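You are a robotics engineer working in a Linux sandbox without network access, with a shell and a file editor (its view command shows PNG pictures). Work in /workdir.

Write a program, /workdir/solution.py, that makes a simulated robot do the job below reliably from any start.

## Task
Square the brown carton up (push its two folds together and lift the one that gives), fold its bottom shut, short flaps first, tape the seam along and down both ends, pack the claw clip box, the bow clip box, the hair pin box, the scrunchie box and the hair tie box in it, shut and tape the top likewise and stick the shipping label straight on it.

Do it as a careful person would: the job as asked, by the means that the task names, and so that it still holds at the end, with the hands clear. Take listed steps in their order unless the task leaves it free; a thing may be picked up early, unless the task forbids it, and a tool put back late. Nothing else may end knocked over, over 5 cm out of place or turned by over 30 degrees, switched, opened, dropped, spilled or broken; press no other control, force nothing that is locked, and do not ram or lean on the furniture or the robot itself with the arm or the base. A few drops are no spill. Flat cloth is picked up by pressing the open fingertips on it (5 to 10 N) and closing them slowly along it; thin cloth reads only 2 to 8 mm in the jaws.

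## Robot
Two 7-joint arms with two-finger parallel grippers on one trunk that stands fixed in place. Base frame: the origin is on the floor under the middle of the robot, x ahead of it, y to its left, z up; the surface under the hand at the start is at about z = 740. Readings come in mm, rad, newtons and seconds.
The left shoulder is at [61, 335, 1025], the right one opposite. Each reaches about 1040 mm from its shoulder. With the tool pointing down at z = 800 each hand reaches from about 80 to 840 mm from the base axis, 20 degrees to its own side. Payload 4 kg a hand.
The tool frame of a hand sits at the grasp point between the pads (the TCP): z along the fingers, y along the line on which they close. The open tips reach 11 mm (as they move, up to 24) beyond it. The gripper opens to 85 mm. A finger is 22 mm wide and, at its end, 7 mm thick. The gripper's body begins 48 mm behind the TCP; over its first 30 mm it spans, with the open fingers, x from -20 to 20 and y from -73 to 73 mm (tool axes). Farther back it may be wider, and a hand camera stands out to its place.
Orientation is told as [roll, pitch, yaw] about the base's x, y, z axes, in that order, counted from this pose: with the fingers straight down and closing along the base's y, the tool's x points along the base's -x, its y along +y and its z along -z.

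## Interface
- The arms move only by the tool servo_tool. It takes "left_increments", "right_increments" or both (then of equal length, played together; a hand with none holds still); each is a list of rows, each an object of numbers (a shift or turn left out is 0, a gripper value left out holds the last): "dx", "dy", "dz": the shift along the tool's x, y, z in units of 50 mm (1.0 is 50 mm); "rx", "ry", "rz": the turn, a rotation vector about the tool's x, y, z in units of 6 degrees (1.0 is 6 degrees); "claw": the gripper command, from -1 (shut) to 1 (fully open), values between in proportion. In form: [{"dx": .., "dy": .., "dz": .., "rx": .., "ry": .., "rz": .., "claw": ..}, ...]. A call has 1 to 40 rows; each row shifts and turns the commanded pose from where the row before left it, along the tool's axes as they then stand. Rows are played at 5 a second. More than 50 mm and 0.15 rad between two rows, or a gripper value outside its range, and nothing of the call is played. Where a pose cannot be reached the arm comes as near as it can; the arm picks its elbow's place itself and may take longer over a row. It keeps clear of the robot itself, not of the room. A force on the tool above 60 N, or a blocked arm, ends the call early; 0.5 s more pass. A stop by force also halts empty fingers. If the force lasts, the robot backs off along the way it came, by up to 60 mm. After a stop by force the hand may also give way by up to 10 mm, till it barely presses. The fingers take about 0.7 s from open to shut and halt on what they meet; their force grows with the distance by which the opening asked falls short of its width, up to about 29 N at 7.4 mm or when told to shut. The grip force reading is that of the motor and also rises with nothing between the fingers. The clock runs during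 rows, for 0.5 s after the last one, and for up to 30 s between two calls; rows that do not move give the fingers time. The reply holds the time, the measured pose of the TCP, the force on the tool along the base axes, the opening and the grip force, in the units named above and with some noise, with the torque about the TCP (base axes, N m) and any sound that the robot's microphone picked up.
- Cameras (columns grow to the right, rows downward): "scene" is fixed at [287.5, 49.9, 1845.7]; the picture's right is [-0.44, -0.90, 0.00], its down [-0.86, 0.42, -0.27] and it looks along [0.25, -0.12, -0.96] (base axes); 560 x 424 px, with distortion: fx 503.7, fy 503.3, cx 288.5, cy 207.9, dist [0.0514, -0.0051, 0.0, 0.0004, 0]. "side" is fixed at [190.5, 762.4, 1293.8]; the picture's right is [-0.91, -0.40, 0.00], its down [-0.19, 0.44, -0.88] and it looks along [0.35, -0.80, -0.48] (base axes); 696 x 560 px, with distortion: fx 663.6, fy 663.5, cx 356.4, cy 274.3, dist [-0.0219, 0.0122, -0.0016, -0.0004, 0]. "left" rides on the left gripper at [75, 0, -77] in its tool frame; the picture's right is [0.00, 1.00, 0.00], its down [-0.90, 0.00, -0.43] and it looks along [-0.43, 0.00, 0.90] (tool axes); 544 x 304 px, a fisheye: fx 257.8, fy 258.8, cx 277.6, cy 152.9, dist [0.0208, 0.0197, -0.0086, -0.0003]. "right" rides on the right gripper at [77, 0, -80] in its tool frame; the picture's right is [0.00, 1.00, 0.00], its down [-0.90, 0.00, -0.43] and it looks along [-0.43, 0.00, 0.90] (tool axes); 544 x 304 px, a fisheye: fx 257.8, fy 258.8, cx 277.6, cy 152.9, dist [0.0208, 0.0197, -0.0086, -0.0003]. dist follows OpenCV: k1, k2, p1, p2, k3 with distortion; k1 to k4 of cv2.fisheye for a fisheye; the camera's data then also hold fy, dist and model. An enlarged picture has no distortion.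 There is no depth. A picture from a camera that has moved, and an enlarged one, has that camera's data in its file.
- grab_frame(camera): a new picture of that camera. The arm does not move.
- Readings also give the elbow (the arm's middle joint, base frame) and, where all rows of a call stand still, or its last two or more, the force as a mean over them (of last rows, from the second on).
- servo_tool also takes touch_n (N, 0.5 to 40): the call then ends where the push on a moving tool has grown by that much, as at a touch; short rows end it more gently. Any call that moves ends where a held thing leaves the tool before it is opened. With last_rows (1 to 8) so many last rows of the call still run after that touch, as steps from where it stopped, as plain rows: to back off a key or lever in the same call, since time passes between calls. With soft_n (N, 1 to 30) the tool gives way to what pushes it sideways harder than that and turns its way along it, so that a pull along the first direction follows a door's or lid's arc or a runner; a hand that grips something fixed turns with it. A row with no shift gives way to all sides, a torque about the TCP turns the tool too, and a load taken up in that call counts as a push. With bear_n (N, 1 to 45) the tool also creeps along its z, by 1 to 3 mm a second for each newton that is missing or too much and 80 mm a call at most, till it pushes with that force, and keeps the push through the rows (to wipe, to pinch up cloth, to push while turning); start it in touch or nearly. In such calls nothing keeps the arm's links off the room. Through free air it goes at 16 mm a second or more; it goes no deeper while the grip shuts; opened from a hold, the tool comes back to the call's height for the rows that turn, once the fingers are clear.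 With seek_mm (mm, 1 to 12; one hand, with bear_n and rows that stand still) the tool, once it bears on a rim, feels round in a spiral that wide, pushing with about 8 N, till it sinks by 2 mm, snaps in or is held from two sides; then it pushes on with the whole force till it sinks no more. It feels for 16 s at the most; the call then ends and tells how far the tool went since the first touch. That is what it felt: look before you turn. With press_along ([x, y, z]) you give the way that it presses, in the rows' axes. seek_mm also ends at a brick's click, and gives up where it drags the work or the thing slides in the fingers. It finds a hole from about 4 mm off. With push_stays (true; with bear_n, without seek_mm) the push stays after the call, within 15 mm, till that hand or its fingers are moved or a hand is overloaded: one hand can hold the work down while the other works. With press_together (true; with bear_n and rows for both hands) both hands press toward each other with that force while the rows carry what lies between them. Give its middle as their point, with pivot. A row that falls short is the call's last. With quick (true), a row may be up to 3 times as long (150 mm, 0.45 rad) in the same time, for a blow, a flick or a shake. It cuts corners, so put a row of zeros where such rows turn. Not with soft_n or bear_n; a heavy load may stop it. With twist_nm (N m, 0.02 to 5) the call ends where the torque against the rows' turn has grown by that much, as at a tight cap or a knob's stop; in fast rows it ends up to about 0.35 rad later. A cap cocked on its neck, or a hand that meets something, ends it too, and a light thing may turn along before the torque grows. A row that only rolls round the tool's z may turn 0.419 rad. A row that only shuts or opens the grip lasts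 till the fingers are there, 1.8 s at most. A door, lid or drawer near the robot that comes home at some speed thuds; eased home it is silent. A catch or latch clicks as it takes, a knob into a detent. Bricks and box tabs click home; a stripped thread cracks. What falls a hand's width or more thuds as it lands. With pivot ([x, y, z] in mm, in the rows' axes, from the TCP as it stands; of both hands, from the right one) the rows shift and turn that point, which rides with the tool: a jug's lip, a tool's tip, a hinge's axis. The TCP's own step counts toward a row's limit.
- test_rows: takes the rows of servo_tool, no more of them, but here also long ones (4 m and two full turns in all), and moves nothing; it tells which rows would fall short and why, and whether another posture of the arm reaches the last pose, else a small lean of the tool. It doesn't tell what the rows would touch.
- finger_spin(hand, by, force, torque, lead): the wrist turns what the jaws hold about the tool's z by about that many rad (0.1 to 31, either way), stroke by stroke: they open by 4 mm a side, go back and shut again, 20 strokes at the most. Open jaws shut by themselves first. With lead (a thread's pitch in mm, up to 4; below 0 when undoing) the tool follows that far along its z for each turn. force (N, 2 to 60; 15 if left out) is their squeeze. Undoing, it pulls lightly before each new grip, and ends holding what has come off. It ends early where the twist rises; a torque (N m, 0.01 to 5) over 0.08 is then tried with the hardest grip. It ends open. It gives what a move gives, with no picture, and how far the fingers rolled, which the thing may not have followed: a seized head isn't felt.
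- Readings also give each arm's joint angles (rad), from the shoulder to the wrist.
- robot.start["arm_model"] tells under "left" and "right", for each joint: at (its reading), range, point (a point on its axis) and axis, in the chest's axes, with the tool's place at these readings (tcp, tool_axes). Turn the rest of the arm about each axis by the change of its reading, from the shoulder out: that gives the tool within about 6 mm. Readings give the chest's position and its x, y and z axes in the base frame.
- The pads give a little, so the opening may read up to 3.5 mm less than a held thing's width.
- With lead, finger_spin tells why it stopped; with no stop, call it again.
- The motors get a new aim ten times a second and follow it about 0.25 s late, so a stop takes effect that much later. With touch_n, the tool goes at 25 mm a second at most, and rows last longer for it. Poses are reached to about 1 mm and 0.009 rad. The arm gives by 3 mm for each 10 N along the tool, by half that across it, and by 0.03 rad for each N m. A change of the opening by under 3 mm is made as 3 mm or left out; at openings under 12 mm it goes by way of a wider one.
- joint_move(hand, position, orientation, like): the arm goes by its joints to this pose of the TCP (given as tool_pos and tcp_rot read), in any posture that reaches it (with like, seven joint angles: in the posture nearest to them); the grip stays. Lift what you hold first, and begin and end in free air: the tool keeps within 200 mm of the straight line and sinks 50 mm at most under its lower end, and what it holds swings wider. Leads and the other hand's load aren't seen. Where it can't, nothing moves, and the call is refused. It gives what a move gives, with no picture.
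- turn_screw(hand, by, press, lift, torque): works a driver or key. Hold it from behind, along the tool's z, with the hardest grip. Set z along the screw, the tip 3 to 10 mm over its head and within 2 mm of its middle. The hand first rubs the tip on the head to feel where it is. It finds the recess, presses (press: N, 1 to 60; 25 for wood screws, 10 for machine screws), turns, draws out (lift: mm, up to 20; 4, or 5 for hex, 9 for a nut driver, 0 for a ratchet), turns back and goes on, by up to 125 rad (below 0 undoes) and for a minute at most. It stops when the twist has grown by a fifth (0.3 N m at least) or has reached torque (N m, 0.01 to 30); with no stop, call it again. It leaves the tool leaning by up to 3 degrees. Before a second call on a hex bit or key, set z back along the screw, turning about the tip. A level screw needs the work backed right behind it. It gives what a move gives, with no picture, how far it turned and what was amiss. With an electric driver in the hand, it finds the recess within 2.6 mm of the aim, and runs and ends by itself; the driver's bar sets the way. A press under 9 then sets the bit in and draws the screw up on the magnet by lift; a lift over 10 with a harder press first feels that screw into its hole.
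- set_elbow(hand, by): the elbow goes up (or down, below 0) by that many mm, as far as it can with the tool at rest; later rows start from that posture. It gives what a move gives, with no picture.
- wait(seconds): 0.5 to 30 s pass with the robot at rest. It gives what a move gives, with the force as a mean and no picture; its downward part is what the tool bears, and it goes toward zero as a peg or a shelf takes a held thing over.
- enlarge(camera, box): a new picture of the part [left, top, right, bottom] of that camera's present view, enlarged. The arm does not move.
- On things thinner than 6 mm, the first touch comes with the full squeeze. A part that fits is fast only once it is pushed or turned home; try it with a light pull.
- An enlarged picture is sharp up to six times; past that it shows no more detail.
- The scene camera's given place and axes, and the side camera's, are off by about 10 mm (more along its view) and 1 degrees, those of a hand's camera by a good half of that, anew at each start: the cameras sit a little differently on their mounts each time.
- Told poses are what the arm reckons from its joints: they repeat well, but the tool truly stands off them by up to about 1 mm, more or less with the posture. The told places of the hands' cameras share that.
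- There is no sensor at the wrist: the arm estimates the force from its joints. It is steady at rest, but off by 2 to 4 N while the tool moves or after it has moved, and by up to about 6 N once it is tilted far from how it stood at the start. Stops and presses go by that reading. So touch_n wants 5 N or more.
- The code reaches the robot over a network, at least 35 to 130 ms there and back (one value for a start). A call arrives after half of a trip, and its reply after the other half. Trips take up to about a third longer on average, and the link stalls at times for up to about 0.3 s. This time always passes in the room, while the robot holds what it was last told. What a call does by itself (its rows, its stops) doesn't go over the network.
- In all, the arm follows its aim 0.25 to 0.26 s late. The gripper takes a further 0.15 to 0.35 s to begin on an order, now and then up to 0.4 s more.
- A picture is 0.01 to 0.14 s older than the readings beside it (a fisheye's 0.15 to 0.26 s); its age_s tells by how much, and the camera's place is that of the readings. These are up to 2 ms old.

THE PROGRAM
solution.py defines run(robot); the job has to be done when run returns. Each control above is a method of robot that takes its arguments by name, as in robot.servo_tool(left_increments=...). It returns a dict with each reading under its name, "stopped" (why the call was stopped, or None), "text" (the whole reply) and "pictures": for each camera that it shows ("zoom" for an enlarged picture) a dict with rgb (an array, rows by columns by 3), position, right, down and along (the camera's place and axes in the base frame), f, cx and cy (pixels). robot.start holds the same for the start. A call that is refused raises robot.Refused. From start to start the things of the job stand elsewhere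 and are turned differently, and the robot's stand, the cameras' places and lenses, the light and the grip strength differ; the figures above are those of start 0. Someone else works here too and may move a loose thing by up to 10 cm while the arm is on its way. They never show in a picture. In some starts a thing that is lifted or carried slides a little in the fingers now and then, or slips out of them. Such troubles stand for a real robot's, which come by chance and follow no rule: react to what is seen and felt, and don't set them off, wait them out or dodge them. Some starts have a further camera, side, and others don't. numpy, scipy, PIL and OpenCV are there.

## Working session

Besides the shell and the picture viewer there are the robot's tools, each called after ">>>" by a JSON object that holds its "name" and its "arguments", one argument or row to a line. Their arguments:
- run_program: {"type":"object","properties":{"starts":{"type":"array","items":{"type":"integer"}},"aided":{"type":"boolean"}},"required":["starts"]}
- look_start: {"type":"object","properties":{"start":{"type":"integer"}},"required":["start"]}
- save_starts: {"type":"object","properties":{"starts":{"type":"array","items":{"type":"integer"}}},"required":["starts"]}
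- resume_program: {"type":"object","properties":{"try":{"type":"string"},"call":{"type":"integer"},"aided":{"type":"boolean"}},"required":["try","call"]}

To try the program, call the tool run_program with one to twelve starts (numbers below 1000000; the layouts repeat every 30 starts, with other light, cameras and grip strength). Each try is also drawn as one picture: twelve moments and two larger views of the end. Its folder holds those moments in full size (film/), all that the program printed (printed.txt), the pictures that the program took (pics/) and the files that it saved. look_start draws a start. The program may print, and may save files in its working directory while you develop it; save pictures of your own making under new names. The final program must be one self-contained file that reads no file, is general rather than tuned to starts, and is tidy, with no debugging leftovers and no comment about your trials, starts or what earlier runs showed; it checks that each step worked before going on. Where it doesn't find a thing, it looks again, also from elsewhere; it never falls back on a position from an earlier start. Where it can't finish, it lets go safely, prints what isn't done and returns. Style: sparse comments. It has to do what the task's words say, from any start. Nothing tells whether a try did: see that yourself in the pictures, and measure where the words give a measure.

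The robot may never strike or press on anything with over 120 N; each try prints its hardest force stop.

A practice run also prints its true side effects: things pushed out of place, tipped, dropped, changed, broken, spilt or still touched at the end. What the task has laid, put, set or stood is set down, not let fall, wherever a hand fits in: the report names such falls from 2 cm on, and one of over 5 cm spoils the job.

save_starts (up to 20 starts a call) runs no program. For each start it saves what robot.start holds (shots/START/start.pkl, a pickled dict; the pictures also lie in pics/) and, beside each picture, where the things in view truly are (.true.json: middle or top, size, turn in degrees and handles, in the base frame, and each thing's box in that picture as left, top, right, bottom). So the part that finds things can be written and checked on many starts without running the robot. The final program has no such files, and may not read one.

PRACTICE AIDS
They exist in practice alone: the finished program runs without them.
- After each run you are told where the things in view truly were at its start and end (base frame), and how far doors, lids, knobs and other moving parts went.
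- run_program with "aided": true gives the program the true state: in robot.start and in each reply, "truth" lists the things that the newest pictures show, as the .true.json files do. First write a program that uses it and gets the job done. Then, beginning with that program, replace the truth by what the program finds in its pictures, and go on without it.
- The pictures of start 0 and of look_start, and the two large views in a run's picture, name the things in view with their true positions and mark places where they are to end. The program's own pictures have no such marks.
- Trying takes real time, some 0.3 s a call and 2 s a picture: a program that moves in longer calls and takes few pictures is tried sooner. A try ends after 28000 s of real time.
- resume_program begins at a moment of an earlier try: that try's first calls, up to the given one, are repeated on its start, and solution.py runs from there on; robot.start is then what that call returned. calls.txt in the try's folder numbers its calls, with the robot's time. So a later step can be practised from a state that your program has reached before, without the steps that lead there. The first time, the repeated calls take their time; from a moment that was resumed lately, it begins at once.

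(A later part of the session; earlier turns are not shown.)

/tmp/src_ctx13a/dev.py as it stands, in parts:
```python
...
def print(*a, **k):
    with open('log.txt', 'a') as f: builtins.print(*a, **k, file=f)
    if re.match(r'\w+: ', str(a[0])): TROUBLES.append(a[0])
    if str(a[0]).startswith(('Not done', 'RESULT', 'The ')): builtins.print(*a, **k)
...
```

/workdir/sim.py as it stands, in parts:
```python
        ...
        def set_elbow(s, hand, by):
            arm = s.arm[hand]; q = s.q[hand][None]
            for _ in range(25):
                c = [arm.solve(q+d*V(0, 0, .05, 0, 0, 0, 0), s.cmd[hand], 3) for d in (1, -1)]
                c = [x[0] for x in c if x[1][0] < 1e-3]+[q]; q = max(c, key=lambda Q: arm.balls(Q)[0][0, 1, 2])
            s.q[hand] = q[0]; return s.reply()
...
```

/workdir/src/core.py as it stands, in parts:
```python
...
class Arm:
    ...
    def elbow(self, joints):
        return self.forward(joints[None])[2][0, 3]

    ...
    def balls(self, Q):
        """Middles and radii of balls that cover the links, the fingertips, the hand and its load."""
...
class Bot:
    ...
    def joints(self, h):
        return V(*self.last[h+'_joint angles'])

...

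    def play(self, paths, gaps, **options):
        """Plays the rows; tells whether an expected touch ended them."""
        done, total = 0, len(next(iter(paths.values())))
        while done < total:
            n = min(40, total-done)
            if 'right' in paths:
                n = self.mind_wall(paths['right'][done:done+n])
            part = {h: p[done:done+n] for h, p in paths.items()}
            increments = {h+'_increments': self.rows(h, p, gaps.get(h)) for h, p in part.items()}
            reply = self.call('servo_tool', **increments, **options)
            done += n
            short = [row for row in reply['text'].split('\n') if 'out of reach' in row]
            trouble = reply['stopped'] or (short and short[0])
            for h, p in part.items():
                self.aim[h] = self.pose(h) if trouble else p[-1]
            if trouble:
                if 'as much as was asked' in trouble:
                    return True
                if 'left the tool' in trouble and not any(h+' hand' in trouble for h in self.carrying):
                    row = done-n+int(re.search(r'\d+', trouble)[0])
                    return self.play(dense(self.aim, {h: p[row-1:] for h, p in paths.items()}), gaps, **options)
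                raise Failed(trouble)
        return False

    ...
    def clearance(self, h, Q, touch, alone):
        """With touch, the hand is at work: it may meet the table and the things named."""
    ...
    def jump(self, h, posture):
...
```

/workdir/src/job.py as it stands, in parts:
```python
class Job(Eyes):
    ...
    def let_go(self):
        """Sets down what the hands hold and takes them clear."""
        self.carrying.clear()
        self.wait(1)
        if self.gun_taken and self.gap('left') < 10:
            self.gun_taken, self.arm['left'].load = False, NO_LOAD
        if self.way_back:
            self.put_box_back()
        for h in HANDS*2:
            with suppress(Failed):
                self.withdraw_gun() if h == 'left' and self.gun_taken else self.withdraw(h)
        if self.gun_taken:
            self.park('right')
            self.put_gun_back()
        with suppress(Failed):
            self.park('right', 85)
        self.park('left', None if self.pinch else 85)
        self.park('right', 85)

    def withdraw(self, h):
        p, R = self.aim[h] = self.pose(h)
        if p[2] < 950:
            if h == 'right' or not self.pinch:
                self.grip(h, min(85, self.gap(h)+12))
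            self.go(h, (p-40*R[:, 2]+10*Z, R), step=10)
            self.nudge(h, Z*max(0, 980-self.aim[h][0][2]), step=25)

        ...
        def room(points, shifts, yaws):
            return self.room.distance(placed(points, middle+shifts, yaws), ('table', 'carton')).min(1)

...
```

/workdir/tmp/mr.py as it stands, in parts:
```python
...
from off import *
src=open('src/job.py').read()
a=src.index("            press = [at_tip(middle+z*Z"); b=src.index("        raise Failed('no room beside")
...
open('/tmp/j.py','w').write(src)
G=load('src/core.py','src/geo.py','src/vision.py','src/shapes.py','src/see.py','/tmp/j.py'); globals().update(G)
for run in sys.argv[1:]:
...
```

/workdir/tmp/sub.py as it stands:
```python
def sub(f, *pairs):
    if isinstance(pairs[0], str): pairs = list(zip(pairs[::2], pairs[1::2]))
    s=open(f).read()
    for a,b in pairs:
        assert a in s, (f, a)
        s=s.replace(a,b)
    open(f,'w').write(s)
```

```bash
cd /workdir && cat src/see.py && ls runs | tail -15 && ls runs/083*/ && tail -40 runs/083*/log.txt | cut -c1-260
```

```text
class Eyes(Bot):
    """Knows where the things are."""

    def __init__(self, robot):
        super().__init__(robot)
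        self.mount, self.views = {}, []
        self.place, self.axis, self.roll, self.shear, self.flaps = None, -Y, 0, 2., OPEN
        self.seen_roll, self.in_hand = 0, SAGGED
        self.gun = self.label = self.tray = None
        self.boxes = {}

    def top(self):
        return TOP_UPSIDE_DOWN if self.roll == 90 else TOP_UPRIGHT

    def view(self, h):
        self.wait(.5)
        view = View(self.call('grab_frame', camera=h)['pictures'][h], self.pose(h), self.gap(h))
        if h in self.mount:
            view.settle(*self.mount[h])
        return view

    def look(self, h, target, along, distance, ups):
        other = HANDS[h == 'left']
        if norm((self.aim[other][0]-target)[:2]) < 330:
            self.park(other)
        self.stage(h, self.choose(h, [[viewpoint(target, along, distance, up)] for up in ups], ()), 85, ())
        return self.view(h)

    def find(self, name, h, search, target, distance, ups, along=-Z, middle=lambda found: found[0], good=GOOD):
        """Looks again, from elsewhere, until the thing is plainly seen near the picture's middle."""
        self.views = []
        for k in range(6):
            with suppress(NoWay):
                self.views = [self.look(h, target, along, distance, ups[k:]+ups[:k])]+self.views[:2]
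                found, agree = search(self.views)
                if agree > .6:
                    off, target = norm((middle(found)-target)[:2]), at_height(middle(found), target[2])
                    if agree > max(GOOD, good-.03*k) and off < 60:
                        return found
                else:
                    distance = 420
            along = .35*heading(100+140*k)-Z
        raise Failed(f'the {name} is not plainly seen')

    def confirm(self, name, place, fitted):
        found, agree = fitted
        if agree < .7 or norm((found[0]-place)[:2]) > 11:
            raise Failed(f'the {name} is not where it was')

    # The first look round

    def calibrate(self, h):
        side = 1 if h == 'left' else -1

        def look(target, tilt, distance, up):
            target = at_height(target+self.random.normal(0, 15, 3), TABLE)
            return self.look(h, target, tilt-Z, distance, [heading(side*(up+d)) for d in (0, 30, -30)])

        def settle(error, margin):
            for view in views:
                view.settle(error, wood, margin)

        self.mount.pop(h, None)
        views = [look(V(x, side*y, 0), ahead*X, 430, up) for x, y, ahead, up in ((470, 240, 0, 90), (480, 280, 0, 0), (640, 140, .4, -20))]
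        wood = wood_tint(views)
        settle(np.zeros(6), 25)
        carton = largest(views, TABLE, 'card')[1]
        self.room.put('leaflet', carton+400*X, 0, (400, 900, 265))
        views += [look(carton, tilt, distance, up) for tilt, distance, up in ((0*X, 260, 0), (-.2*side*Y, 310, -80), (.3*X, 420, -125))]
        settle(np.zeros(6), 25)
        x, agree = fit_mount(views)
        if agree < .9:
            raise Failed(f'the {h} camera does not show the flat carton plainly')
        settle(x[3:], 3)
        self.mount[h] = x[3:], wood
        self.place, self.axis = at_height(x, TABLE), heading(x[2])
        return views

    def survey(self):
        self.room.put('things', V(560, 0, 0), 0, (700, 1500, 110))
        self.room.put('leaflet', V(880, 0, 0), 0, (400, 900, 265))
        for _ in range(2):
            middles, radii = self.arm['right'].balls(self.joints('right')[None])
            self.room.wall = min(NEAREST_WALL, (middles[0, :, 1]-radii).min()-20)
            self.park('right', 85)
        views = self.calibrate('left')
        self.park('left')
        views += self.calibrate('right')
        near, far = table_corners(views)
        on_table = [view.within(near, far) for view in views]
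        found = {'leaflet': find_leaflet(on_table), 'label': best_fit(search_label(views)), 'gun': best_fit(search_gun(views))}
        for name, (_, agree) in found.items():
            if agree < .75:
                raise Failed(f'the {name} is not plainly seen')
        self.boxes = {name: largest(views, TABLE+30, name)[1] for name in BOXES}
        self.tray = find_tray(on_table)
        self.room.set_corner(*near[:2])
        self.room.drop('things')
        self.room.put('tray', *self.tray, (218, 212, 38))
        self.note_leaflet(*found['leaflet'][0])
        self.note_label(*found['label'][0])
        self.note_gun(*found['gun'][0])

    def note_leaflet(self, edge, axes):
        R = axes @ turn(X, -33)
        self.room.boxes['leaflet'] = edge+axes @ V(0, 87, 133)+60*R[:, 1], R, V(212, 60, 160)

    # The carton

    def note_carton(self):
        points = np.concatenate(carton_parts(0*Z, 0, self.roll, self.shear, self.flaps))-TABLE*Z
        low, high = points.min(0), points.max(0)
        middle = self.place+frame(Z, self.axis) @ (low+high)/2
        self.room.put('carton', middle, bearing(self.axis), (*(high-low)[:2], high[2]))

    def see_carton(self, h='left'):
        def search(views):
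            return best_fit(search_carton(views, self.place, self.axis, (self.roll, self.seen_roll), self.shear, self.flaps), .86)

        self.note_carton()
        u, v = self.axis, across(self.axis)
        if self.roll % 180:
            way = at_height(self.place, self.top()), 320, [v, -u, u, -v]
        elif self.shear < 15:
            way = self.place-30*v, 400, [v, -v, u, -u]
        else:
            way = self.place+50*Z, 380, [-v, u, -u, v], .55*v-Z
        self.place, self.axis, self.roll, self.shear, self.flaps = self.find('carton', h, search, *way)
        self.seen_roll = self.roll
        self.note_carton()

    def confirm_carton(self, *hands):
        views = [self.view(h) for h in hands]
        self.confirm('carton', self.place, fit_carton(views, self.place, self.axis, self.roll, self.shear, self.flaps))

    def seam_is_taped(self):
        self.see_carton()
        t, g, middle = -self.axis, across(self.axis), at_height(self.place, self.top())
        shows = [np.quantile(stands_out(self.views[0], middle+np.outer(range(-90, 91, 15), t), g), .2)]
        for h, n in (('left', t), ('right', -t)):
            end = middle+LONG/2*n
            view = self.look(h, end-20*Z, -.83*n-Z, 220, [n, across(n), -across(n)])
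            shows.append(stands_out(view, end-np.outer((20, 30), Z), g).min())
        return min(shows) > .17 and self.flaps[2:].min() > 75

    # The gun

    def note_gun(self, roller, axes):
        self.gun = roller, axes
        for part, middle, half in (('handle', V(-222, 30, 0), V(75, 13, 17)), ('roll', V(-104, 57, 0), V(52, 52, 29)),
                                   ('roller', V(-25, 10, 0), V(39, 24, 29))):
            self.room.boxes['gun '+part] = roller+axes @ middle, axes, half

    def note_grip(self):
        self.arm['left'].load = gun_balls(self.in_hand)

    def see_gun(self):
        def middle(pose):
            return pose[0]+pose[1] @ V(-150, 30, 0)

        self.note_gun(*self.find('tape gun', 'left', lambda views: best_fit(search_gun(views)),
                                 at_height(middle(self.gun), GUN_AXIS), 300, [-Y, Y, X], middle=middle))
        return self.gun

    def see_grip(self):
        view = self.view('left')
        (p, R), gun = view.pose, held(view.pose, self.in_hand)
        (roller, axes), agree = fit_gun([view], gun, IN_FINGERS, gun[1], 'white')
        if agree < GOOD:
            raise Failed('the gun does not sit in the hand as it should')
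        place = (p-roller) @ axes
        self.in_hand = gun_grip(np.arcsin(axes[:, 0] @ R[:, 2])/DEG, -place[0], place[2])
        self.note_grip()

    # The boxes and the label

    def floor_at(self, spot):
        middle, yaw = self.tray
        return TRAY_FLOOR if np.abs((spot-middle) @ turn(Z, yaw))[:2].max() < 100 else TABLE

    def see_box(self, name):
        pose = self.find(name, 'right', lambda views: best_fit(search_box(views, name, self.floor_at)),
                         at_height(self.boxes[name], TABLE+25), 250, [X, Y, -Y, -X], good=.93)
        self.boxes[name] = pose[0]
        return pose

    def confirm_box(self, name, box):
        """A fallen box may rest on the tray's rim, which it takes two views to tell."""
        views = [self.view('right'), self.views[0]]
        self.confirm(name, box[0], best_fit(fit_box(views[:n], name, box, spread) for n, spread in ((1, ON_TABLE), (2, TUMBLED))))

    def is_packed(self, name):
        self.see_carton('right')
        found = patches(chart(self.views[:1], TABLE+50, name) > .5)
        spots = [np.abs((middle-self.place) @ frame(Z, self.axis)) for area, middle, *_ in found if area > 700]
        return any(a < LONG/2 and b < SHORT/2 for a, b, _ in spots)

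    def note_label(self, middle, axes):
        self.label = middle, axes
        self.room.put('feeder', middle+60*axes[:, 0], bearing(axes[:, 0]), (110, 100, 106))

    def see_label(self):
        self.note_label(*self.find('label', 'left', lambda views: best_fit(search_label(views), .88), self.label[0], 240, [X, -Y, Y]))
        return self.label

    def see_pinch(self, pinch):
        """The right camera tells how the label sits in the left hand."""
        view, (p, R) = self.view('right'), self.pose('left')
        middle, axes = held((p, R), pinch)
        pivot = p+R[:, 2]*tip_reach(0)
        starts = [(pivot+T @ (middle-pivot), T @ axes) for T in (turn(axes[:, 2], angle) for angle in (0, 25, -25))]
        (middle, axes), agree = best_fit(fit_label([view], start, axes) for start in starts)
        if agree < .7:
            raise Failed('the label is not in the hand')
        return (p-middle) @ axes, axes.T @ R
075_start131
075_start134
075_start135
075_start67
075_start98
075_start99
076_start134
076_start135
077_start0
078_start118
079_start131
080_start131
081_start131
082_start131
083_start131
calls.txt
data.pkl
elbow.txt
film
film.png
log.txt
pics
printed.txt
solution.py
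states.pkl
    set_elbow
pack: the right elbow would meet the wall
#11 pack the scrunchie box t=1323
    set_elbow
    set_elbow
    set_elbow
    set_elbow
let_go: the right elbow would meet the wall
    set_elbow
    set_elbow
    set_elbow
    set_elbow
let_go: the right elbow would meet the wall
    set_elbow
    set_elbow
    set_elbow
    set_elbow
let_go: the right elbow would meet the wall
    set_elbow
    set_elbow
    set_elbow
    set_elbow
let_go: the right elbow would meet the wall
    set_elbow
    set_elbow
    set_elbow
    set_elbow
let_go: the right elbow would meet the wall
    set_elbow
    set_elbow
    set_elbow
    set_elbow
let_go: the right elbow would meet the wall
    set_elbow
    set_elbow
    set_elbow
    set_elbow
let_go: the right elbow would meet the wall
Not done: pack the hair pin box, pack the scrunchie box, pack the hair tie box, fold the short top flaps, fold the long top flaps
RESULT 345 s real, 18 troubles: pack: test drop; pack: the bow clip box is not between the fingers; pack: the hand met something on its way to the bow clip box; pack: the hand met something on its way to the bow clip box
```

```bash
cd /workdir && grep -n "" runs/083*/log.txt | grep -v set_elbow | head -90 | cut -c1-250; cat exp/drop.py; cat runs/083*/elbow.txt | tail -30
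```

```text
1:#8 pack the claw clip box t=976
3:    see_carton @0 roll 270 [523,7] yaw -137 shear 88 flaps [0,0,-34,-24] err [0,-1] -0.0 true 88 [0,0,-33,-25] [93]
4:    see_box @1 [674,-414,761] up [0,0,10] err [1,-2,0] 0 tilt 0 [98]
6:    confirm claw clip box [-1,0,0] 0.98
7:    confirm carton [1,1,0] 0.93
8:    see_carton @4 roll 270 [523,7] yaw -137 shear 88 flaps [0,1,-34,-24] err [0,-1] 0.0 true 88 [0,0,-33,-25] [93]
9:pack t=1031 l[3,-1,0] r[-1,0,-3] bbf=90 btf=-25 bw=92 ftf=-33 lw=88 rw=88 | c[577,-46,787] y-137 t90
10:#9 pack the bow clip box t=1031
12:    see_carton @5 roll 270 [523,7] yaw -137 shear 88 flaps [0,1,-34,-24] err [0,-1] -0.0 true 88 [0,0,-33,-25] [94]
13:    see_box @6 [577,-400,757] up [0,0,10] err [1,-2,0] 0 tilt 0 [98]
14:    confirm bow clip box [0,0,0] 0.98
15:    stage right margin 8
16:    DROPPED bow clip box [602.0, -250.0, 771.0] tilt 47
17:pack t=1066 l[2,-3,2] r[-2,-2,-4] bbf=90 fbf=90 ftf=-33 rbf=93 rtf=-1 rw=88 | c[563,-41,787] y-139 t90
18:pack: test drop
19:    see_carton @8 roll 270 [509,20] yaw -141 shear 88 flaps [0,-1,-33,-23] err [0,0] 0.1 true 88 [0,-1,-32,-25] [93]
20:    see_box @9+3 [602,-251,772] up [0,7,-7] err [0,-1,1] -0 tilt 47 [90,88,99]
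21:    STOP stopped in row 15 (right hand): the force on the tool changed by as much as was  t=1108 [2.9, -1.6, 0.0] [-0.5, 0.1, 1.8]
22:pack t=1110 l[3,-2,0] r[-1,0,-1] btf=-25 fbf=90 ftf=-32 lbf=90 rbf=93 rtf=-1 rw=88 | c[560,-37,787] y-141 t90
23:pack: the bow clip box is not between the fingers
24:    see_carton @12 roll 270 [508,20] yaw -141 shear 88 flaps [0,0,-34,-23] err [-1,0] 0.1 true 88 [0,-1,-32,-25] [94]
25:    see_box @13 [602,-257,757] up [0,0,10] err [1,0,0] -0 tilt 0 [98]
26:    confirm bow clip box [-1,-1,0] 0.98
27:    STOP stopped in row 4 (right hand): the force on the tool changed by as much as was a t=1139 [1.8, -3.2, 1.0] [-0.9, 0.7, 1.4]
28:pack t=1142 l[2,-3,1] r[-3,0,8] bbf=90 fbf=90 ftf=-32 lbf=90 rbf=93 rtf=-1 rw=88 | c[560,-37,787] y-141 t90
29:pack: the hand met something on its way to the bow clip box
30:    see_carton @15 roll 270 [508,20] yaw -141 shear 87 flaps [0,-1,-33,-24] err [-1,-1] 0.1 true 88 [0,-1,-32,-25] [94]
31:    see_box @16 [602,-258,757] up [0,0,10] err [1,-1,0] -0 tilt 0 [98]
32:    confirm bow clip box [-1,-1,0] 0.98
33:    STOP stopped in row 5 (right hand): the force on the tool changed by as much as was a t=1169 [1.3, -2.2, 0.9] [-0.7, 1.3, -0.6]
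34:pack t=1173 l[1,-2,1] r[-2,-1,8] bbf=90 fbf=90 ftf=-32 lbf=90 rbf=93 rtf=-1 rw=88 | c[560,-37,787] y-141 t90
35:pack: the hand met something on its way to the bow clip box
36:    see_carton @18 roll 270 [509,20] yaw -141 shear 88 flaps [0,0,-33,-24] err [0,-1] 0.1 true 88 [0,-1,-32,-25] [94]
37:    see_box @19 [603,-258,757] up [0,0,10] err [1,-1,0] 1 tilt 0 [98]
38:    confirm bow clip box [-1,-1,0] 0.98
39:    confirm carton [1,2,0] 0.95
40:    see_carton @22 roll 270 [509,20] yaw -141 shear 88 flaps [0,0,-33,-24] err [0,0] 0.0 true 88 [0,-1,-32,-25] [93]
41:pack t=1232 l[3,-1,0] r[0,-1,-2] btf=-25 bw=92 ftf=-32 lw=88 rbf=93 rtf=-1 rw=88 | c[560,-37,787] y-141 t90
42:#10 pack the hair pin box t=1232
43:    see_carton @23 roll 270 [508,20] yaw -141 shear 88 flaps [0,-1,-33,-24] err [-1,-1] 0.1 true 88 [0,-1,-32,-25] [95]
44:    see_box @24 [689,-341,754] up [0,0,10] err [0,-2,0] -0 tilt 0 [98]
45:    confirm hair pin box [1,1,0] 0.98
46:    jm r [ 767. -163. 1125.] [ 0.1  0.5 -0.1  1.2 -0.1  0.7 -0.3]
47:    jm r [ 804. -308. 1417.] [ 0.1  0.3  0.   1.3 -0.3 -0.1 -0.7]
48:    jm r [ 777. -281. 1138.] [ 0.   0.5 -0.1  1.9  0.  -0.6 -0.3]
49:    jm r [ 597. -175.  970.] [-0.   0.6 -0.1  2.4  0.4 -1.2  0.1]
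50:    NOTE heard: thud t=1276
51:    DROPPED hair pin box [576.0, -186.0, 750.0] tilt 180
52:pack t=1279 l[3,-1,0] r[-2,-4,0] fbf=90 ftf=-32 lbf=90 rbf=93 rtf=-1 rw=88 | c[560,-37,787] y-141 t90
53:pack: test drop
54:    NOTE the right upper arm leant on something, up to 33 N t=1286
55:    STOP stopped in row 2 (right hand): the arm was blocked (upper arm on something outsi t=1286 [1.8, -2.6, -0.7] [-0.6, -3.6, -0.4]
56:    NOTE the right upper arm leant on something, up to 13 N t=1288
60:pack: the right elbow would meet the wall
65:pack: the right elbow would meet the wall
70:pack: the right elbow would meet the wall
75:pack: the right elbow would meet the wall
80:pack: the right elbow would meet the wall
85:pack: the right elbow would meet the wall
86:#11 pack the scrunchie box t=1323
91:let_go: the right elbow would meet the wall
96:let_go: the right elbow would meet the wall
101:let_go: the right elbow would meet the wall
106:let_go: the right elbow would meet the wall
111:let_go: the right elbow would meet the wall
116:let_go: the right elbow would meet the wall
121:let_go: the right elbow would meet the wall
122:Not done: pack the hair pin box, pack the scrunchie box, pack the hair tie box, fold the short top flaps, fold the long top flaps
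123:RESULT 345 s real, 18 troubles: pack: test drop; pack: the bow clip box is not between the fingers; pack: the hand met something on its way to the bow clip box; pack: the hand met something on its way to the bow clip box

_go2 = Bot.go
DROPPED = set()
def _drop_go(self, h, *poses, **k):
    f = sys._getframe(1)
    if f.f_code.co_name == 'pack' and len(poses) == 3 and f.f_locals['name'] not in DROPPED:
        name = f.f_locals['name']; DROPPED.add(name); frac, roll = FRAC[len(DROPPED)-1]
        if frac:
            path = dense(self.aim, {h: poses}, 25, 8)[h]; n = int(len(path)*frac)
            self.play({h: path[:n]}, {})
            if roll:
                p, R = self.aim[h]; q = (at_height(p, 880), R @ turn(Y if roll > 0 else X, abs(roll)))
                self.carrying.clear(); self.stage(h, self.choose(h, [[q], [(q[0], R @ turn(Y if roll > 0 else X, -abs(roll)))]]))
            self.carrying.clear()
            self.play({h: (path[n:n+3] if not roll else [self.aim[h]]*4) or [self.aim[h]]}, {h: 85}); self.grip(h, 0)
            self.call('grab_frame', camera='scene'); t = TRUTH[name]; print('    DROPPED', name, t['centre'], 'tilt', t['tilt'])
            raise Failed('test drop')
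    return _go2(self, h, *poses, **k)
Bot.go = _drop_go
1180 0.45 -303 -306 -545
1182 0.80 -337 -337 -545
1184 0.01 -337 -337 -545
1189 2.54 -114 -76 -545
1193 2.63 -297 -297 -545
1196 1.22 -305 -305 -545
1198 0.18 -301 -302 -545
1201 0.09 -300 -300 -545
1204 0.01 -300 -301 -545
1206 0.08 -301 -301 -545
1212 2.30 -225 -223 -545
1220 0.50 -201 -200 -545
1223 0.01 -200 -200 -545
1225 0.07 -205 -204 -545
1227 0.43 -224 -223 -545
1231 1.77 -290 -289 -545
1239 2.40 -97 -86 -545
1244 2.86 -360 -360 -545
1249 1.86 -385 -381 -545
1250 0.17 -388 -386 -545
1253 0.06 -388 -388 -545
1255 0.01 -388 -388 -545
1256 0.07 -388 -387 -545
1260 1.69 -292 -293 -545
1261 0.00 -293 -293 -545
1274 0.47 -339 -343 -545
1276 0.02 -341 -343 -545
1279 0.02 -341 -343 -545
1283 0.00 -344 -343 -545
1285 0.17 -359 -412 -545
```

```bash
cd /workdir && cat src/dev2.py | head -100; cat src/dev.py; grep -n -B6 -A8 "1286" runs/083*/calls.txt | cut -c1-300 | head -40
```

```text
import sys, traceback
from copy import deepcopy
DATA = []; STATES = {}; RESUME = None; LAST = 99; FIRST = 0; SHOT = [0]
_view = Job.view
SKIP = ('robot', 'last', 'arm', 'room', 'random', 'views', 'steps', 'attempt')
def _dev_view(self, h):
    v = _view(self, h); names = [f.name for f in traceback.extract_stack()]
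    tag = [n for n in names if n.startswith(('see_', 'survey', 'confirm', 'seam_is'))] or [names[-2]]
    DATA.append(dict(tag=tag[-1], hand=h, pic=LASTPIC[0], pose=self.pose(h), gap=self.gap(h), t=self.last['t'], truth=deepcopy(TRUTH), seen=list(SEEN),
                     me={k: deepcopy(v) for k, v in self.__dict__.items() if k not in SKIP}))
    return v
Job.view = _dev_view
_best = best_fit
def best_fit(*a):
    r = _best(*a); AGREE.append(r[1]); return r
AGREE = []
def I(v): return str([int(round(x)) for x in np.ravel(v)]).replace(' ', '')
def _errors(self, name, a, r):
    T = TRUTH; n = 'brown carton '
    if name == 'see_carton':
        s = 'roll %d %s yaw %.0f shear %.0f flaps %s' % (self.roll, I(self.place[:2]), bearing(self.axis), self.shear, I(self.flaps))
        if n+'back wall' in SEEN and n[:-1] in SEEN:
            side = 'bottom' if self.roll < 180 else 'top'; c = T[n[:-1]]
            s += ' err %s %.1f true %.0f %s' % (I((self.place-(V(*c['centre'])+T[n+'back wall']['centre'])/2)[:2]), wrap(bearing(self.axis)-c['yaw'], 180), T.get(n+'left wall', {'now': 0})['now'], I([T.get(n+k+' '+side+' flap', {'now': 0})['now'] for k in ('left', 'right', 'front', 'back')]))
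        return s
    if name == 'see_gun':
        h = r[0]+r[1] @ V(-235, 30, 0); g = T.get('blue tape gun')
        return '%s up %s' % (I(h), I(r[1][2]*10))+(' err %s %.1f tilt %d' % (I(h-g['handles'][0]), wrap(bearing(r[1][:, 0])-g['yaw']), g['tilt']) if g else '')
    if name == 'see_grip':
        p, R = self.pose('left'); p0, R0 = self.in_hand; s0 = np.arcsin(R0[0, 2])/DEG; s = '%.1f %s gap %.1f' % (s0, p0, self.gap('left')); g = T.get('blue tape gun')
        if g:
            A = R @ R0.T; h, m = (V(*g['handles'][0])-p) @ A, (V(*g['centre'])-p) @ A
            sag = np.arctan2(h[2]-m[2], m[0]-h[0])/DEG; m = m @ turn(Y, sag); s += ' true %.1f %.1f %.1f' % (s0+sag, m[0]+142, -m[2])
        return s
    if name == 'see_box':
        b = T.get(a[0]); return '%s up %s' % (I(r[0]), I(r[1][2]*10))+(' err %s %.0f tilt %d' % (I(r[0]-b['centre']), wrap(bearing(r[1][:, 0])-b['yaw'], 90), b['tilt']) if b else '')
    if name == 'see_label':
        b = T.get('shipping label'); return I(r[0])+(' err %s %.1f' % (I(r[0]-b['centre']), wrap(bearing(r[1][:, 0])-b['yaw']-90)) if b else '')
    if name == 'see_pinch':
        b = TRUTH.get('shipping label'); m, A = held(self.pose('left'), r); return 'moved %s %.1f' % (I(r[0]-a[0][0]), rotvec(r[1] @ a[0][1].T)[2]/DEG)+(' err %s %.1f tilt %d' % (I((m-b['centre']) @ frame(Z, A[:, 0])), wrap(bearing(A[:, 0])-b['yaw']-90), b['tilt']) if b else '')
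    if name == 'survey': return 'edge %.0f wall %.0f mounts %s' % (self.room.edge, self.room.wall, [m[0] for m in self.mount.values()])
    if name == 'confirm': return '%s %s %.2f' % (a[0], I(a[2][0][0]-a[1]), a[2][1])
    return str(r)
def _log(name):
    f = getattr(Job, name)
    def g(self, *a, **k):
        n = len(DATA); del AGREE[:]
        if name == 'confirm': print('    confirm', _errors(self, name, a, 0)); return f(self, *a)
        r = f(self, *a, **k); print('    %s @%d%s' % (name, n, '+%d' % (len(DATA)-n) if len(DATA)-n > 1 else ''), _errors(self, name, a, r), I(np.array(AGREE)*100)); return r
    g.__name__ = name; setattr(Job, name, g)
for _n in 'see_carton see_gun see_grip see_box see_label see_pinch survey confirm seam_is_taped'.split(): _log(_n)
def shot(b, name):
    SHOT[0] += 1
    try: zoom_at(b, 'side' if 'side' in CAMS else 'scene', at_height(b.place, 830), 260, 'z%02d_%s' % (SHOT[0], name))
    except Exception as e: print('no shot', e)
def _watch(name):
    f = getattr(Job, name)
    def g(self, *a, **k):
        try: return f(self, *a, **k)
        except Failed: raise
        except Exception: print(traceback.format_exc()); raise
        finally:
            if WATCH: shot(self, name)
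            state(self, name, bool(WATCH))
    g.__name__ = name; setattr(Job, name, g)
WATCH = 0
for _n in 'survey square_up push_folds set_creases turn_carton spread_long_flaps fold_short_flaps fold_long_flaps hold_seam take_gun run_tape put_gun_back pack take_label stick_label'.split(): _watch(_n)
def run(robot):
    global CAMS
    if RESUME:
        d = pickle.loads(RESUME); b = Job.__new__(Job); b.carrying = set(); b.reserved = NO_LOAD; b.__dict__.update(d['job']); b.robot = robot; TRUTH.update(d['truth']); CAMS = d['cams']
        b.arm = {h: Arm.__new__(Arm) for h in HANDS}; b.room = Room(); b.room.__dict__.update(d['room'])
        for h in HANDS: b.arm[h].__dict__.update(d['arm'][h])
        b.wait(.5)
        for h in HANDS:
            if norm(b.lag(h)) > 3 and norm(b.force(h)) < 5: print('RESYNC', h, b.lag(h)); b.aim[h] = b.pose(h)
    else:
        b = Job(robot); CAMS = list(robot.start['pictures'])
        for t in robot.start.get('truth', []): TRUTH[t['name']] = t
    steps = b.steps(); count = [FIRST]; attempt = b.attempt
    def dev_attempt(step, *a, **k):
        if count[0] < len(steps):
            STATES[count[0]] = (b.last['t'], pickle.dumps(dict(job={k: v for k, v in b.__dict__.items() if k not in ('robot', 'arm', 'room', 'steps', 'attempt', 'views')}, truth=TRUTH, cams=CAMS, room=b.room.__dict__, arm={h: b.arm[h].__dict__ for h in HANDS})))
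            print('#%d' % count[0], steps[count[0]][0], 't=%.0f' % b.last['t']); count[0] += 1
        return attempt(step, *a, **k)
    b.attempt = dev_attempt; b.steps = lambda: steps[FIRST:LAST]
    t0 = time.time()
    try: b.work(); print('RESULT %.0f s real, %d troubles: %s' % (time.time()-t0, len(TROUBLES), '; '.join(t[:70] for t in TROUBLES[:4])))
    finally:
        pickle.dump(DATA, open('data.pkl', 'wb')); pickle.dump(STATES, open('states.pkl', 'wb'))

import pickle, time
np.set_printoptions(precision=1, suppress=True, linewidth=200)
TRUTH = {}; SEEN = []; TROUBLES = []; LASTPIC = [0]
import builtins
def print(*a, **k):
    with open('log.txt', 'a') as f: builtins.print(*a, **k, file=f)
    if re.match(r'\w+: ', str(a[0])): TROUBLES.append(a[0])
    if str(a[0]).startswith(('Not done', 'RESULT', 'The ')): builtins.print(*a, **k)
_call = Bot.call
def _dev_call(self, name, **a):
    aim, Q = self.aim['right'], self.joints('right')[None]
    try: r = _call(self, name, **a)
    except Failed as e: print('    REFUSED', name, a.get('hand'), str(e)[:230], np.round(a.get('position', 0)), np.round(a.get('like', 0), 2), 'from', np.round(self.pose(a.get('hand', 'left'))[0]), self.joints(a.get('hand', 'left'))); raise
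    if name == 'joint_move' and np.abs(self.joints(a['hand'])-a['like']).max() > .25: print('    OTHER POSTURE', a['hand'], self.joints(a['hand']), np.round(a['like'], 2))
    for l in r['text'].split('\n'):
        if 'leant' in l or 'thud' in l: print('    NOTE', l[:150], 't=%.0f' % r.get('t', 0))
    if name == 'joint_move': print('    jm', a['hand'][0], np.round(a['position']), np.round(a['like'], 1))
    if name == 'servo_tool' and 'right_increments' in a and not r['stopped']:
        p, R = aim; P = Q; moved = 0
        for row in a['right_increments']:
            p, R = p+R @ V(row['dx'], row['dy'], row['dz'])*50, R @ Rotation.from_rotvec(V(row['rx'], row['ry'], row['rz'])*6*DEG).as_matrix()
            N = self.arm['right'].solve(P, (p, R), 2)[0]; moved += norm(N-P)[0]; P = N
        open('elbow.txt', 'a').write('%.0f %.2f %.0f %.0f %.0f\n' % (r['t'], moved, self.arm['right'].balls(P)[0][0, 1, 1], r['right_elbow'][1], self.room.wall))
    if name == 'grab_frame': LASTPIC[0] = r['pictures'][a['camera']]
    for t in r.get('truth', []): TRUTH[t['name']] = t
    SEEN[:] = [t['name'] for t in r.get('truth', [])]
    if name == "set_elbow": print("    set_elbow")
    if r.get('stopped') and ('left the tool' not in r['stopped'] or 'thud' in r['text']): print('    STOP', r['stopped'][:80], 't=%.0f' % r['t'], r['left_wrist_force'], r['right_wrist_force'])
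    return r
Bot.call = _dev_call
_stage = Bot.stage
def _dev_stage(self, h, poses, *a, **k):
    m = _stage(self, h, poses, *a, **k)
    if m < 10: print("    stage", h, "margin %.0f" % m)
    return m
Bot.stage = _dev_stage
_go = Bot.go
def _dev_go(self, h, *a, **k):
    r = _go(self, h, *a, **k)
    if sys._getframe(1).f_code.co_name == 'run_tape' and k.get('step', 9) < 5 and h == 'left':
        F = frame(Z, -self.axis); print('      go', I(self.lag(h) @ F), I(self.force(h) @ F), I(self.force('right') @ F), self.heard.count('rip'), 'snap' in self.heard)
    return r
Bot.go = _dev_go
def save(name, p):
    cv2.imwrite(name+'.png', p['rgb'][:, :, ::-1]); pickle.dump(p, open(name+'.pkl', 'wb'))
def snap(b, cam, name):
    p = b.call('grab_frame', camera=cam)['pictures'][cam]; save(name, p); return p
def zoom_at(b, cam, P, rad, name):
    c = b.call('grab_frame', camera=cam)['pictures'][cam]; uv = project(c, P); r = rad/norm(P-c['position'])*c['f']; H, W = c['rgb'].shape[:2]
    box = [max(0, uv[0]-r), max(0, uv[1]-r*H/W), min(W, uv[0]+r), min(H, uv[1]+r*H/W)]
    try: save(name, b.call('enlarge', camera=cam, box=[int(v) for v in box])['pictures']['zoom'])
    except b.robot.Refused: save(name, c)
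def state(b, tag='', look=True):
    if look: b.call('grab_frame', camera='scene')
    s = tag+' t=%.0f' % b.last['t']
    for h in HANDS: s += ' %s%s' % (h[0], str(np.round(b.force(h)).astype(int).tolist()).replace(' ', ''))
    s += ' '+' '.join(''.join(w[0] for w in n.split()[2:])+'=%.0f' % t['now'] for n, t in sorted(TRUTH.items()) if 'now' in t and n in SEEN and abs(t['now']) > .9)
    if 'brown carton' in SEEN:
        c = TRUTH['brown carton']; s += ' | c%s y%.0f t%.0f' % (str([int(v) for v in c['centre']]).replace(' ', ''), c['yaw'], c['tilt'])
    print(s)
655-655 1276.3 s servo_tool
656-656 1279.1 s servo_tool
657-657 1279.2 s grab_frame
658-658 1280.8 s wait
659-659 1282.8 s servo_tool
660-660 1285.3 s servo_tool
661:661 1286.5 s servo_tool
662-662 1287.5 s set_elbow
663-663 1288.5 s set_elbow
664-664 1289.5 s servo_tool
665-665 1290.6 s set_elbow
666-666 1292.2 s wait
667-667 1293.0 s set_elbow
668-668 1293.9 s set_elbow
669-669 1294.9 s set_elbow
```

```bash
cd /workdir && cat build.py && cat > solution.py <<'EOF'
def run(robot):
    def show(tag, r):
        print(tag, r['right_tool_pos'], r['right_tcp_rot'], r['right_joint angles'], r['right_elbow'], r['stopped'])
    show('start', robot.start)
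    print(robot.start['text'][:600])
    r = robot.set_elbow(hand='right', by=300); show('up', r); print(r['text'][:300])
    r = robot.set_elbow(hand='right', by=-100); show('down', r); print(r['text'][:300])
EOF
```

```text
"""python3 build.py [truth|real|final] [KEY=VALUE ...] [resume=RUN:STEP]"""
import sys, glob, pickle, re, py_compile
mode = sys.argv[1]
files = dict(real='core cam dev geo vision shapes see job dev2', final='core geo vision shapes see job')[mode].split()
s = ''.join(open(f'/workdir/src/{f}.py').read() for f in files)
for a in sys.argv[2:]:
    k, v = a.split('=', 1)
    if k == 'resume':
        r, n, *view = v.split(':'); d = glob.glob(f'/workdir/runs/{r}*')[0]; t, blob = pickle.load(open(d+'/states.pkl', 'rb'))[int(n)]
        if view:
            w = pickle.load(open(d+'/data.pkl', 'rb'))[int(view[0])]; S = pickle.loads(blob); S['job'].update(w['me']); S['truth'] = w['truth']; t, blob = w['t'], pickle.dumps(S)
        s += f'RESUME = {blob!r}\nFIRST = {n}\n'; print(d, 't', t)
        print(''.join([l for l in open(d+'/calls.txt') if any(abs(float(x)-t) < .11 for x in re.findall(r'\d+\.\d+', l)[:1])][-3:]))
    elif k == 'add': s += open(v).read()
    else: s += f'{k} = {v}\n'
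open('/workdir/solution.py', 'w').write(s); py_compile.compile('/workdir/solution.py', doraise=True)
```

>>> {"name": "resume_program", "arguments": {
  "try": "083_start131",
  "call": 661,
  "aided": true
}}

```text
start 131: the program ran to its end; ended at 1289 s after 2 calls; force stops 0; side effects: ct pins was dropped, not set down; picture: runs/084_start131/film.png
truly, at the start (base frame, mm): brown carton middle [595.0, 143.0, 742.0], turned -88.0 degrees; claw clip box middle [673.0, -412.0, 761.0], turned 175.0 degrees; brown carton inside top [555.0, 141.0, 818.0], turned -88.0 degrees; bow clip box middle [576.0, -398.0, 757.0], turned 170.0 degrees; hair pin box middle [686.0, -345.0, 754.0], turned 171.0 degrees; scrunchie box middle [583.0, -294.0, 761.0], turned 177.0 degrees; hair tie box middle [691.0, -281.0, 758.0], turned 174.0 degrees; shipping label middle [651.0, 509.0, 815.0], turned -104.0 degrees; brown carton left bottom flap middle [514.0, 170.0, 748.0], turned to 0.0 degrees (shut 90.0, open 0.0); brown carton front bottom flap middle [511.0, 140.0, 742.0], turned to 0.0 degrees (shut 90.0, open 0.0); brown carton left wall middle [594.0, 173.0, 748.0], turned to 2.0 degrees (shut 90.0, open 0.0); blue tape gun middle [616.0, 334.0, 769.0], turned -1.0 degrees; brown carton left top flap middle [674.0, 175.0, 748.0], turned to 0.0 degrees (shut 90.0, open 0.0); brown carton front top flap middle [679.0, 145.0, 742.0], turned to 0.0 degrees (shut 90.0, open 0.0); brown carton right bottom flap middle [520.0, -40.0, 744.0], turned to -0.0 degrees (shut 90.0, open 0.0); brown carton back bottom flap middle [515.0, -10.0, 751.0], turned to 0.0 degrees (shut 90.0, open 0.0)
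truly, at the end (base frame, mm): brown carton middle [560.0, -37.0, 787.0], turned -141.0 degrees; claw clip box middle [531.0, -3.0, 761.0], turned -51.0 degrees; brown carton inside top [511.0, 23.0, 748.0], turned -141.0 degrees; bow clip box middle [528.0, -3.0, 791.0], turned -50.0 degrees; hair pin box middle [576.0, -186.0, 750.0], turned 130.0 degrees; scrunchie box middle [584.0, -327.0, 761.0], turned 171.0 degrees; hair tie box middle [695.0, -276.0, 758.0], turned 174.0 degrees; shipping label middle [651.0, 509.0, 815.0], turned -104.0 degrees; brown carton front top flap middle [572.0, -53.0, 866.0], turned to -31.6 degrees (shut 90.0, open 0.0); brown carton right top flap middle [425.0, -47.0, 867.0], turned to -1.1 degrees (shut 90.0, open 0.0); brown carton right wall middle [426.0, -46.0, 787.0], turned to 87.5 degrees (shut 90.0, open 0.0); brown carton front bottom flap middle [536.0, -7.0, 742.0], turned to 90.2 degrees (shut 90.0, open 0.0); white order tray middle [637.0, -336.0, 747.0], turned 173.0 degrees; brown carton right bottom flap middle [454.0, -21.0, 747.0], turned to 92.8 degrees (shut 90.0, open 0.0); brown carton left top flap middle [592.0, 88.0, 867.0], turned to -0.0 degrees (shut 90.0, open 0.0); brown carton back top flap middle [448.0, 91.0, 868.0], turned to -25.1 degrees (shut 90.0, open 0.0)
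truly, parts that move: brown carton left bottom flap turns from 90 (shut) to 0 (open) degrees: 0 at the start, 0 to 146.3 on the way, 89.9 at the end; brown carton front bottom flap turns from 90 (shut) to 0 (open) degrees: 0 at the start, 0 to 90.3 on the way, 90.2 at the end; brown carton left wall turns from 90 (shut) to 0 (open) degrees: 2 at the start, 2 to 132.1 on the way, 87.5 at the end; brown carton left top flap turns from 90 (shut) to 0 (open) degrees: 0 at the start, 0 to 0 on the way, -0 at the end; brown carton front top flap turns from 90 (shut) to 0 (open) degrees: 0 at the start, -62.3 to 1.4 on the way, -31.6 at the end; brown carton right bottom flap turns from 90 (shut) to 0 (open) degrees: -0 at the start, -0 to 158.1 on the way, 92.8 at the end; brown carton back bottom flap turns from 90 (shut) to 0 (open) degrees: 0 at the start, 0 to 90.3 on the way, 90.2 at the end; brown carton back wall turns from 90 (shut) to 0 (open) degrees: 178 at the start, 47.9 to 178 on the way, 92.5 at the end
start [563.4, -187.6, 916.8] [0.018, 1.313, -2.655] [-0.435, 1.005, -0.632, 2.529, 0.309, -1.363, 0.611] [378.1, -484.9, 1253.0] stopped in row 2 (right hand): the arm was blocked (upper arm on something outside); the commanded pose is now the measured one
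t: 1286.5
left_tool_pos: [429.7, 330.2, 1109.9]
left_tcp_rot: [0.001, 0.0, -3.14]
left_wrist_force: [1.8, -2.6, -0.7]
left_ft_torque: [0.3, 0.17, -0.17]
left_finger_gap: 85.3
left_grip_force: 0.0
left_joint angles: [-2.595, -0.183, -2.393, 1.491, -0.126, 1.515, 0.199]
left_elbow: [120.9, 274.0, 1438.0]
right_tool_pos: [563.4, -187.6, 916.8]
right_tcp_rot: [0.018, 1.313, -2.655]
right_wrist_force: [-0.6, -3.6, -0.4]
right_ft_torque: [-0.1, -0.09, 0.17]
right_finger_gap: 11.9
right_grip_force: 0.1
right_joint angles: [-0.435, 1.005, -0.632, 2.529, 0.309, -1.363, 0.611]
right_elbow: [378.1, -484.
up [563.4, -189.7, 915.7] [0.011, 1.311, -2.663] [-0.414, 0.991, -0.593, 2.529, 0.323, -1.374, 0.576] [378.1, -476.9, 1258.0] None
t: 1287.4
left_tool_pos: [429.9, 329.7, 1110.1]
left_tcp_rot: [0.0, 0.0, -3.138]
left_wrist_force: [2.1, -1.5, -0.4]
left_ft_torque: [0.15, 0.27, -0.21]
left_finger_gap: 85.3
left_grip_force: 0.1
left_joint angles: [-2.595, -0.183, -2.393, 1.491, -0.126, 1.515, 0.197]
left_elbow: [120.9, 274.0, 1438
down [562.2, -175.1, 925.3] [0.11, 1.323, -2.54] [-0.407, 0.986, -0.637, 2.529, 0.3, -1.365, 0.62] [378.0, -474.1, 1259.9] stopped (right hand): the arm was blocked (upper arm on something outside); the commanded pose is now the measured one
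t: 1289.4
left_tool_pos: [429.9, 330.2, 1110.2]
left_tcp_rot: [0.0, 0.0, -3.138]
left_wrist_force: [1.7, -1.6, -0.6]
left_ft_torque: [0.16, 0.11, -0.17]
left_finger_gap: 85.3
left_grip_force: 0.1
left_joint angles: [-2.595, -0.183, -2.391, 1.491, -0.126, 1.515, 0.199]
left_elbow: [120.9, 274.0, 1438
```

```bash
cd /workdir && cp -r src /tmp/src_ctx14a && cat > tmp/e.py <<'EOF'
from sub import sub
sub('src/core.py', '''    def play(self, paths, gaps, **options):
''', '''    def free_elbow(self):
        """Takes a right elbow that has come too near the wall off it, by the joints."""
        arm, here = self.arm['right'], self.joints('right')
        if arm.elbow(here)[1] < self.room.wall+75:
            goals = np.clip(here+self.random.normal(0, .15, (400, 7)), arm.low+.15, arm.high-.15)
            free = np.mean([self.clearance('right', Q, None, False) for Q in np.linspace(here, goals, 5)[1:]], 0)
            self.jump('right', goals[np.argmax(free+np.minimum(arm.balls(goals)[0][:, 1, 1], self.room.wall+140))])

    def play(self, paths, gaps, **options):
''')
sub('src/job.py', '''else self.withdraw(h)
        if self.gun_taken:''', '''else self.withdraw(h)
            self.free_elbow()
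        if self.gun_taken:''')
EOF
PYTHONPATH=tmp python3 tmp/e.py && python3 build.py real resume=083_start131:10 LAST=15 add=exp/drop.py "FRAC=[(0,0),(.55,-80),(.9,0)]"
```

```text
/workdir/runs/083_start131 t 1232.1
631 1232.1 s wait
632 1232.2 s grab_frame
```

>>> {"name": "resume_program", "arguments": {
  "try": "083_start131",
  "call": 661,
  "aided": true
}}

```text
start 131: the program ran to its end; ended at 2365 s after 556 calls; force stops 0; side effects: none; picture: runs/085_start131/film.png
truly, at the start (base frame, mm): brown carton middle [595.0, 143.0, 742.0], turned -88.0 degrees; claw clip box middle [673.0, -412.0, 761.0], turned 175.0 degrees; brown carton inside top [555.0, 141.0, 818.0], turned -88.0 degrees; bow clip box middle [576.0, -398.0, 757.0], turned 170.0 degrees; hair pin box middle [686.0, -345.0, 754.0], turned 171.0 degrees; scrunchie box middle [583.0, -294.0, 761.0], turned 177.0 degrees; hair tie box middle [691.0, -281.0, 758.0], turned 174.0 degrees; shipping label middle [651.0, 509.0, 815.0], turned -104.0 degrees; brown carton left bottom flap middle [514.0, 170.0, 748.0], turned to 0.0 degrees (shut 90.0, open 0.0); brown carton front bottom flap middle [511.0, 140.0, 742.0], turned to 0.0 degrees (shut 90.0, open 0.0); brown carton left wall middle [594.0, 173.0, 748.0], turned to 2.0 degrees (shut 90.0, open 0.0); blue tape gun middle [616.0, 334.0, 769.0], turned -1.0 degrees; brown carton left top flap middle [674.0, 175.0, 748.0], turned to 0.0 degrees (shut 90.0, open 0.0); brown carton front top flap middle [679.0, 145.0, 742.0], turned to 0.0 degrees (shut 90.0, open 0.0); brown carton right bottom flap middle [520.0, -40.0, 744.0], turned to -0.0 degrees (shut 90.0, open 0.0); brown carton back bottom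 flap middle [515.0, -10.0, 751.0], turned to 0.0 degrees (shut 90.0, open 0.0)
truly, at the end (base frame, mm): brown carton middle [576.0, -102.0, 787.0], turned -158.0 degrees; claw clip box middle [553.0, -60.0, 761.0], turned -68.0 degrees; brown carton inside top [547.0, -30.0, 748.0], turned -158.0 degrees; bow clip box middle [510.0, -79.0, 772.0], turned -65.0 degrees; hair pin box middle [537.0, 4.0, 756.0], turned -158.0 degrees; scrunchie box middle [506.0, -3.0, 781.0], turned 117.0 degrees; shipping label middle [651.0, 509.0, 815.0], turned -104.0 degrees; brown carton front top flap middle [577.0, -105.0, 871.0], turned to -6.1 degrees (shut 90.0, open 0.0); brown carton right top flap middle [476.0, -59.0, 853.0], turned to 51.4 degrees (shut 90.0, open 0.0); brown carton right wall middle [448.0, -70.0, 787.0], turned to 89.9 degrees (shut 90.0, open 0.0); brown carton back top flap middle [517.0, 44.0, 871.0], turned to -4.9 degrees (shut 90.0, open 0.0); blue tape gun middle [610.0, 331.0, 769.0], turned -1.0 degrees; brown carton left top flap middle [617.0, -2.0, 851.0], turned to 55.1 degrees (shut 90.0, open 0.0); white order tray middle [635.0, -332.0, 747.0], turned 173.0 degrees; brown carton right bottom flap middle [483.0, -56.0, 746.0], turned to 90.1 degrees (shut 90.0, open 0.0); brown carton front bottom flap middle [561.0, -66.0, 742.0], turned to 90.1 degrees (shut 90.0, open 0.0)
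truly, parts that move: brown carton left bottom flap turns from 90 (shut) to 0 (open) degrees: 0 at the start, 0 to 90.4 on the way, 89.8 at the end; brown carton front bottom flap turns from 90 (shut) to 0 (open) degrees: 0 at the start, 0 to 90.4 on the way, 90.1 at the end; brown carton left wall turns from 90 (shut) to 0 (open) degrees: 2 at the start, 2 to 89.9 on the way, 89.9 at the end; brown carton left top flap turns from 90 (shut) to 0 (open) degrees: 0 at the start, 0 to 99 on the way, 55.1 at the end; brown carton front top flap turns from 90 (shut) to 0 (open) degrees: 0 at the start, -40.5 to 4.4 on the way, -6.1 at the end; brown carton right bottom flap turns from 90 (shut) to 0 (open) degrees: -0 at the start, -0 to 92.8 on the way, 90.1 at the end; brown carton back bottom flap turns from 90 (shut) to 0 (open) degrees: 0 at the start, 0 to 90.4 on the way, 90.4 at the end; brown carton right top flap turns from 90 (shut) to 0 (open) degrees: -1.1 at the start, -1.1 to 88.2 on the way, 51.4 at the end
Not done: fold the long top flaps
RESULT 1063 s real, 11 troubles: pack: the right elbow would meet the wall; pack: the right arm has no clear way; pack: the right elbow would meet the wall; pack: test drop
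```

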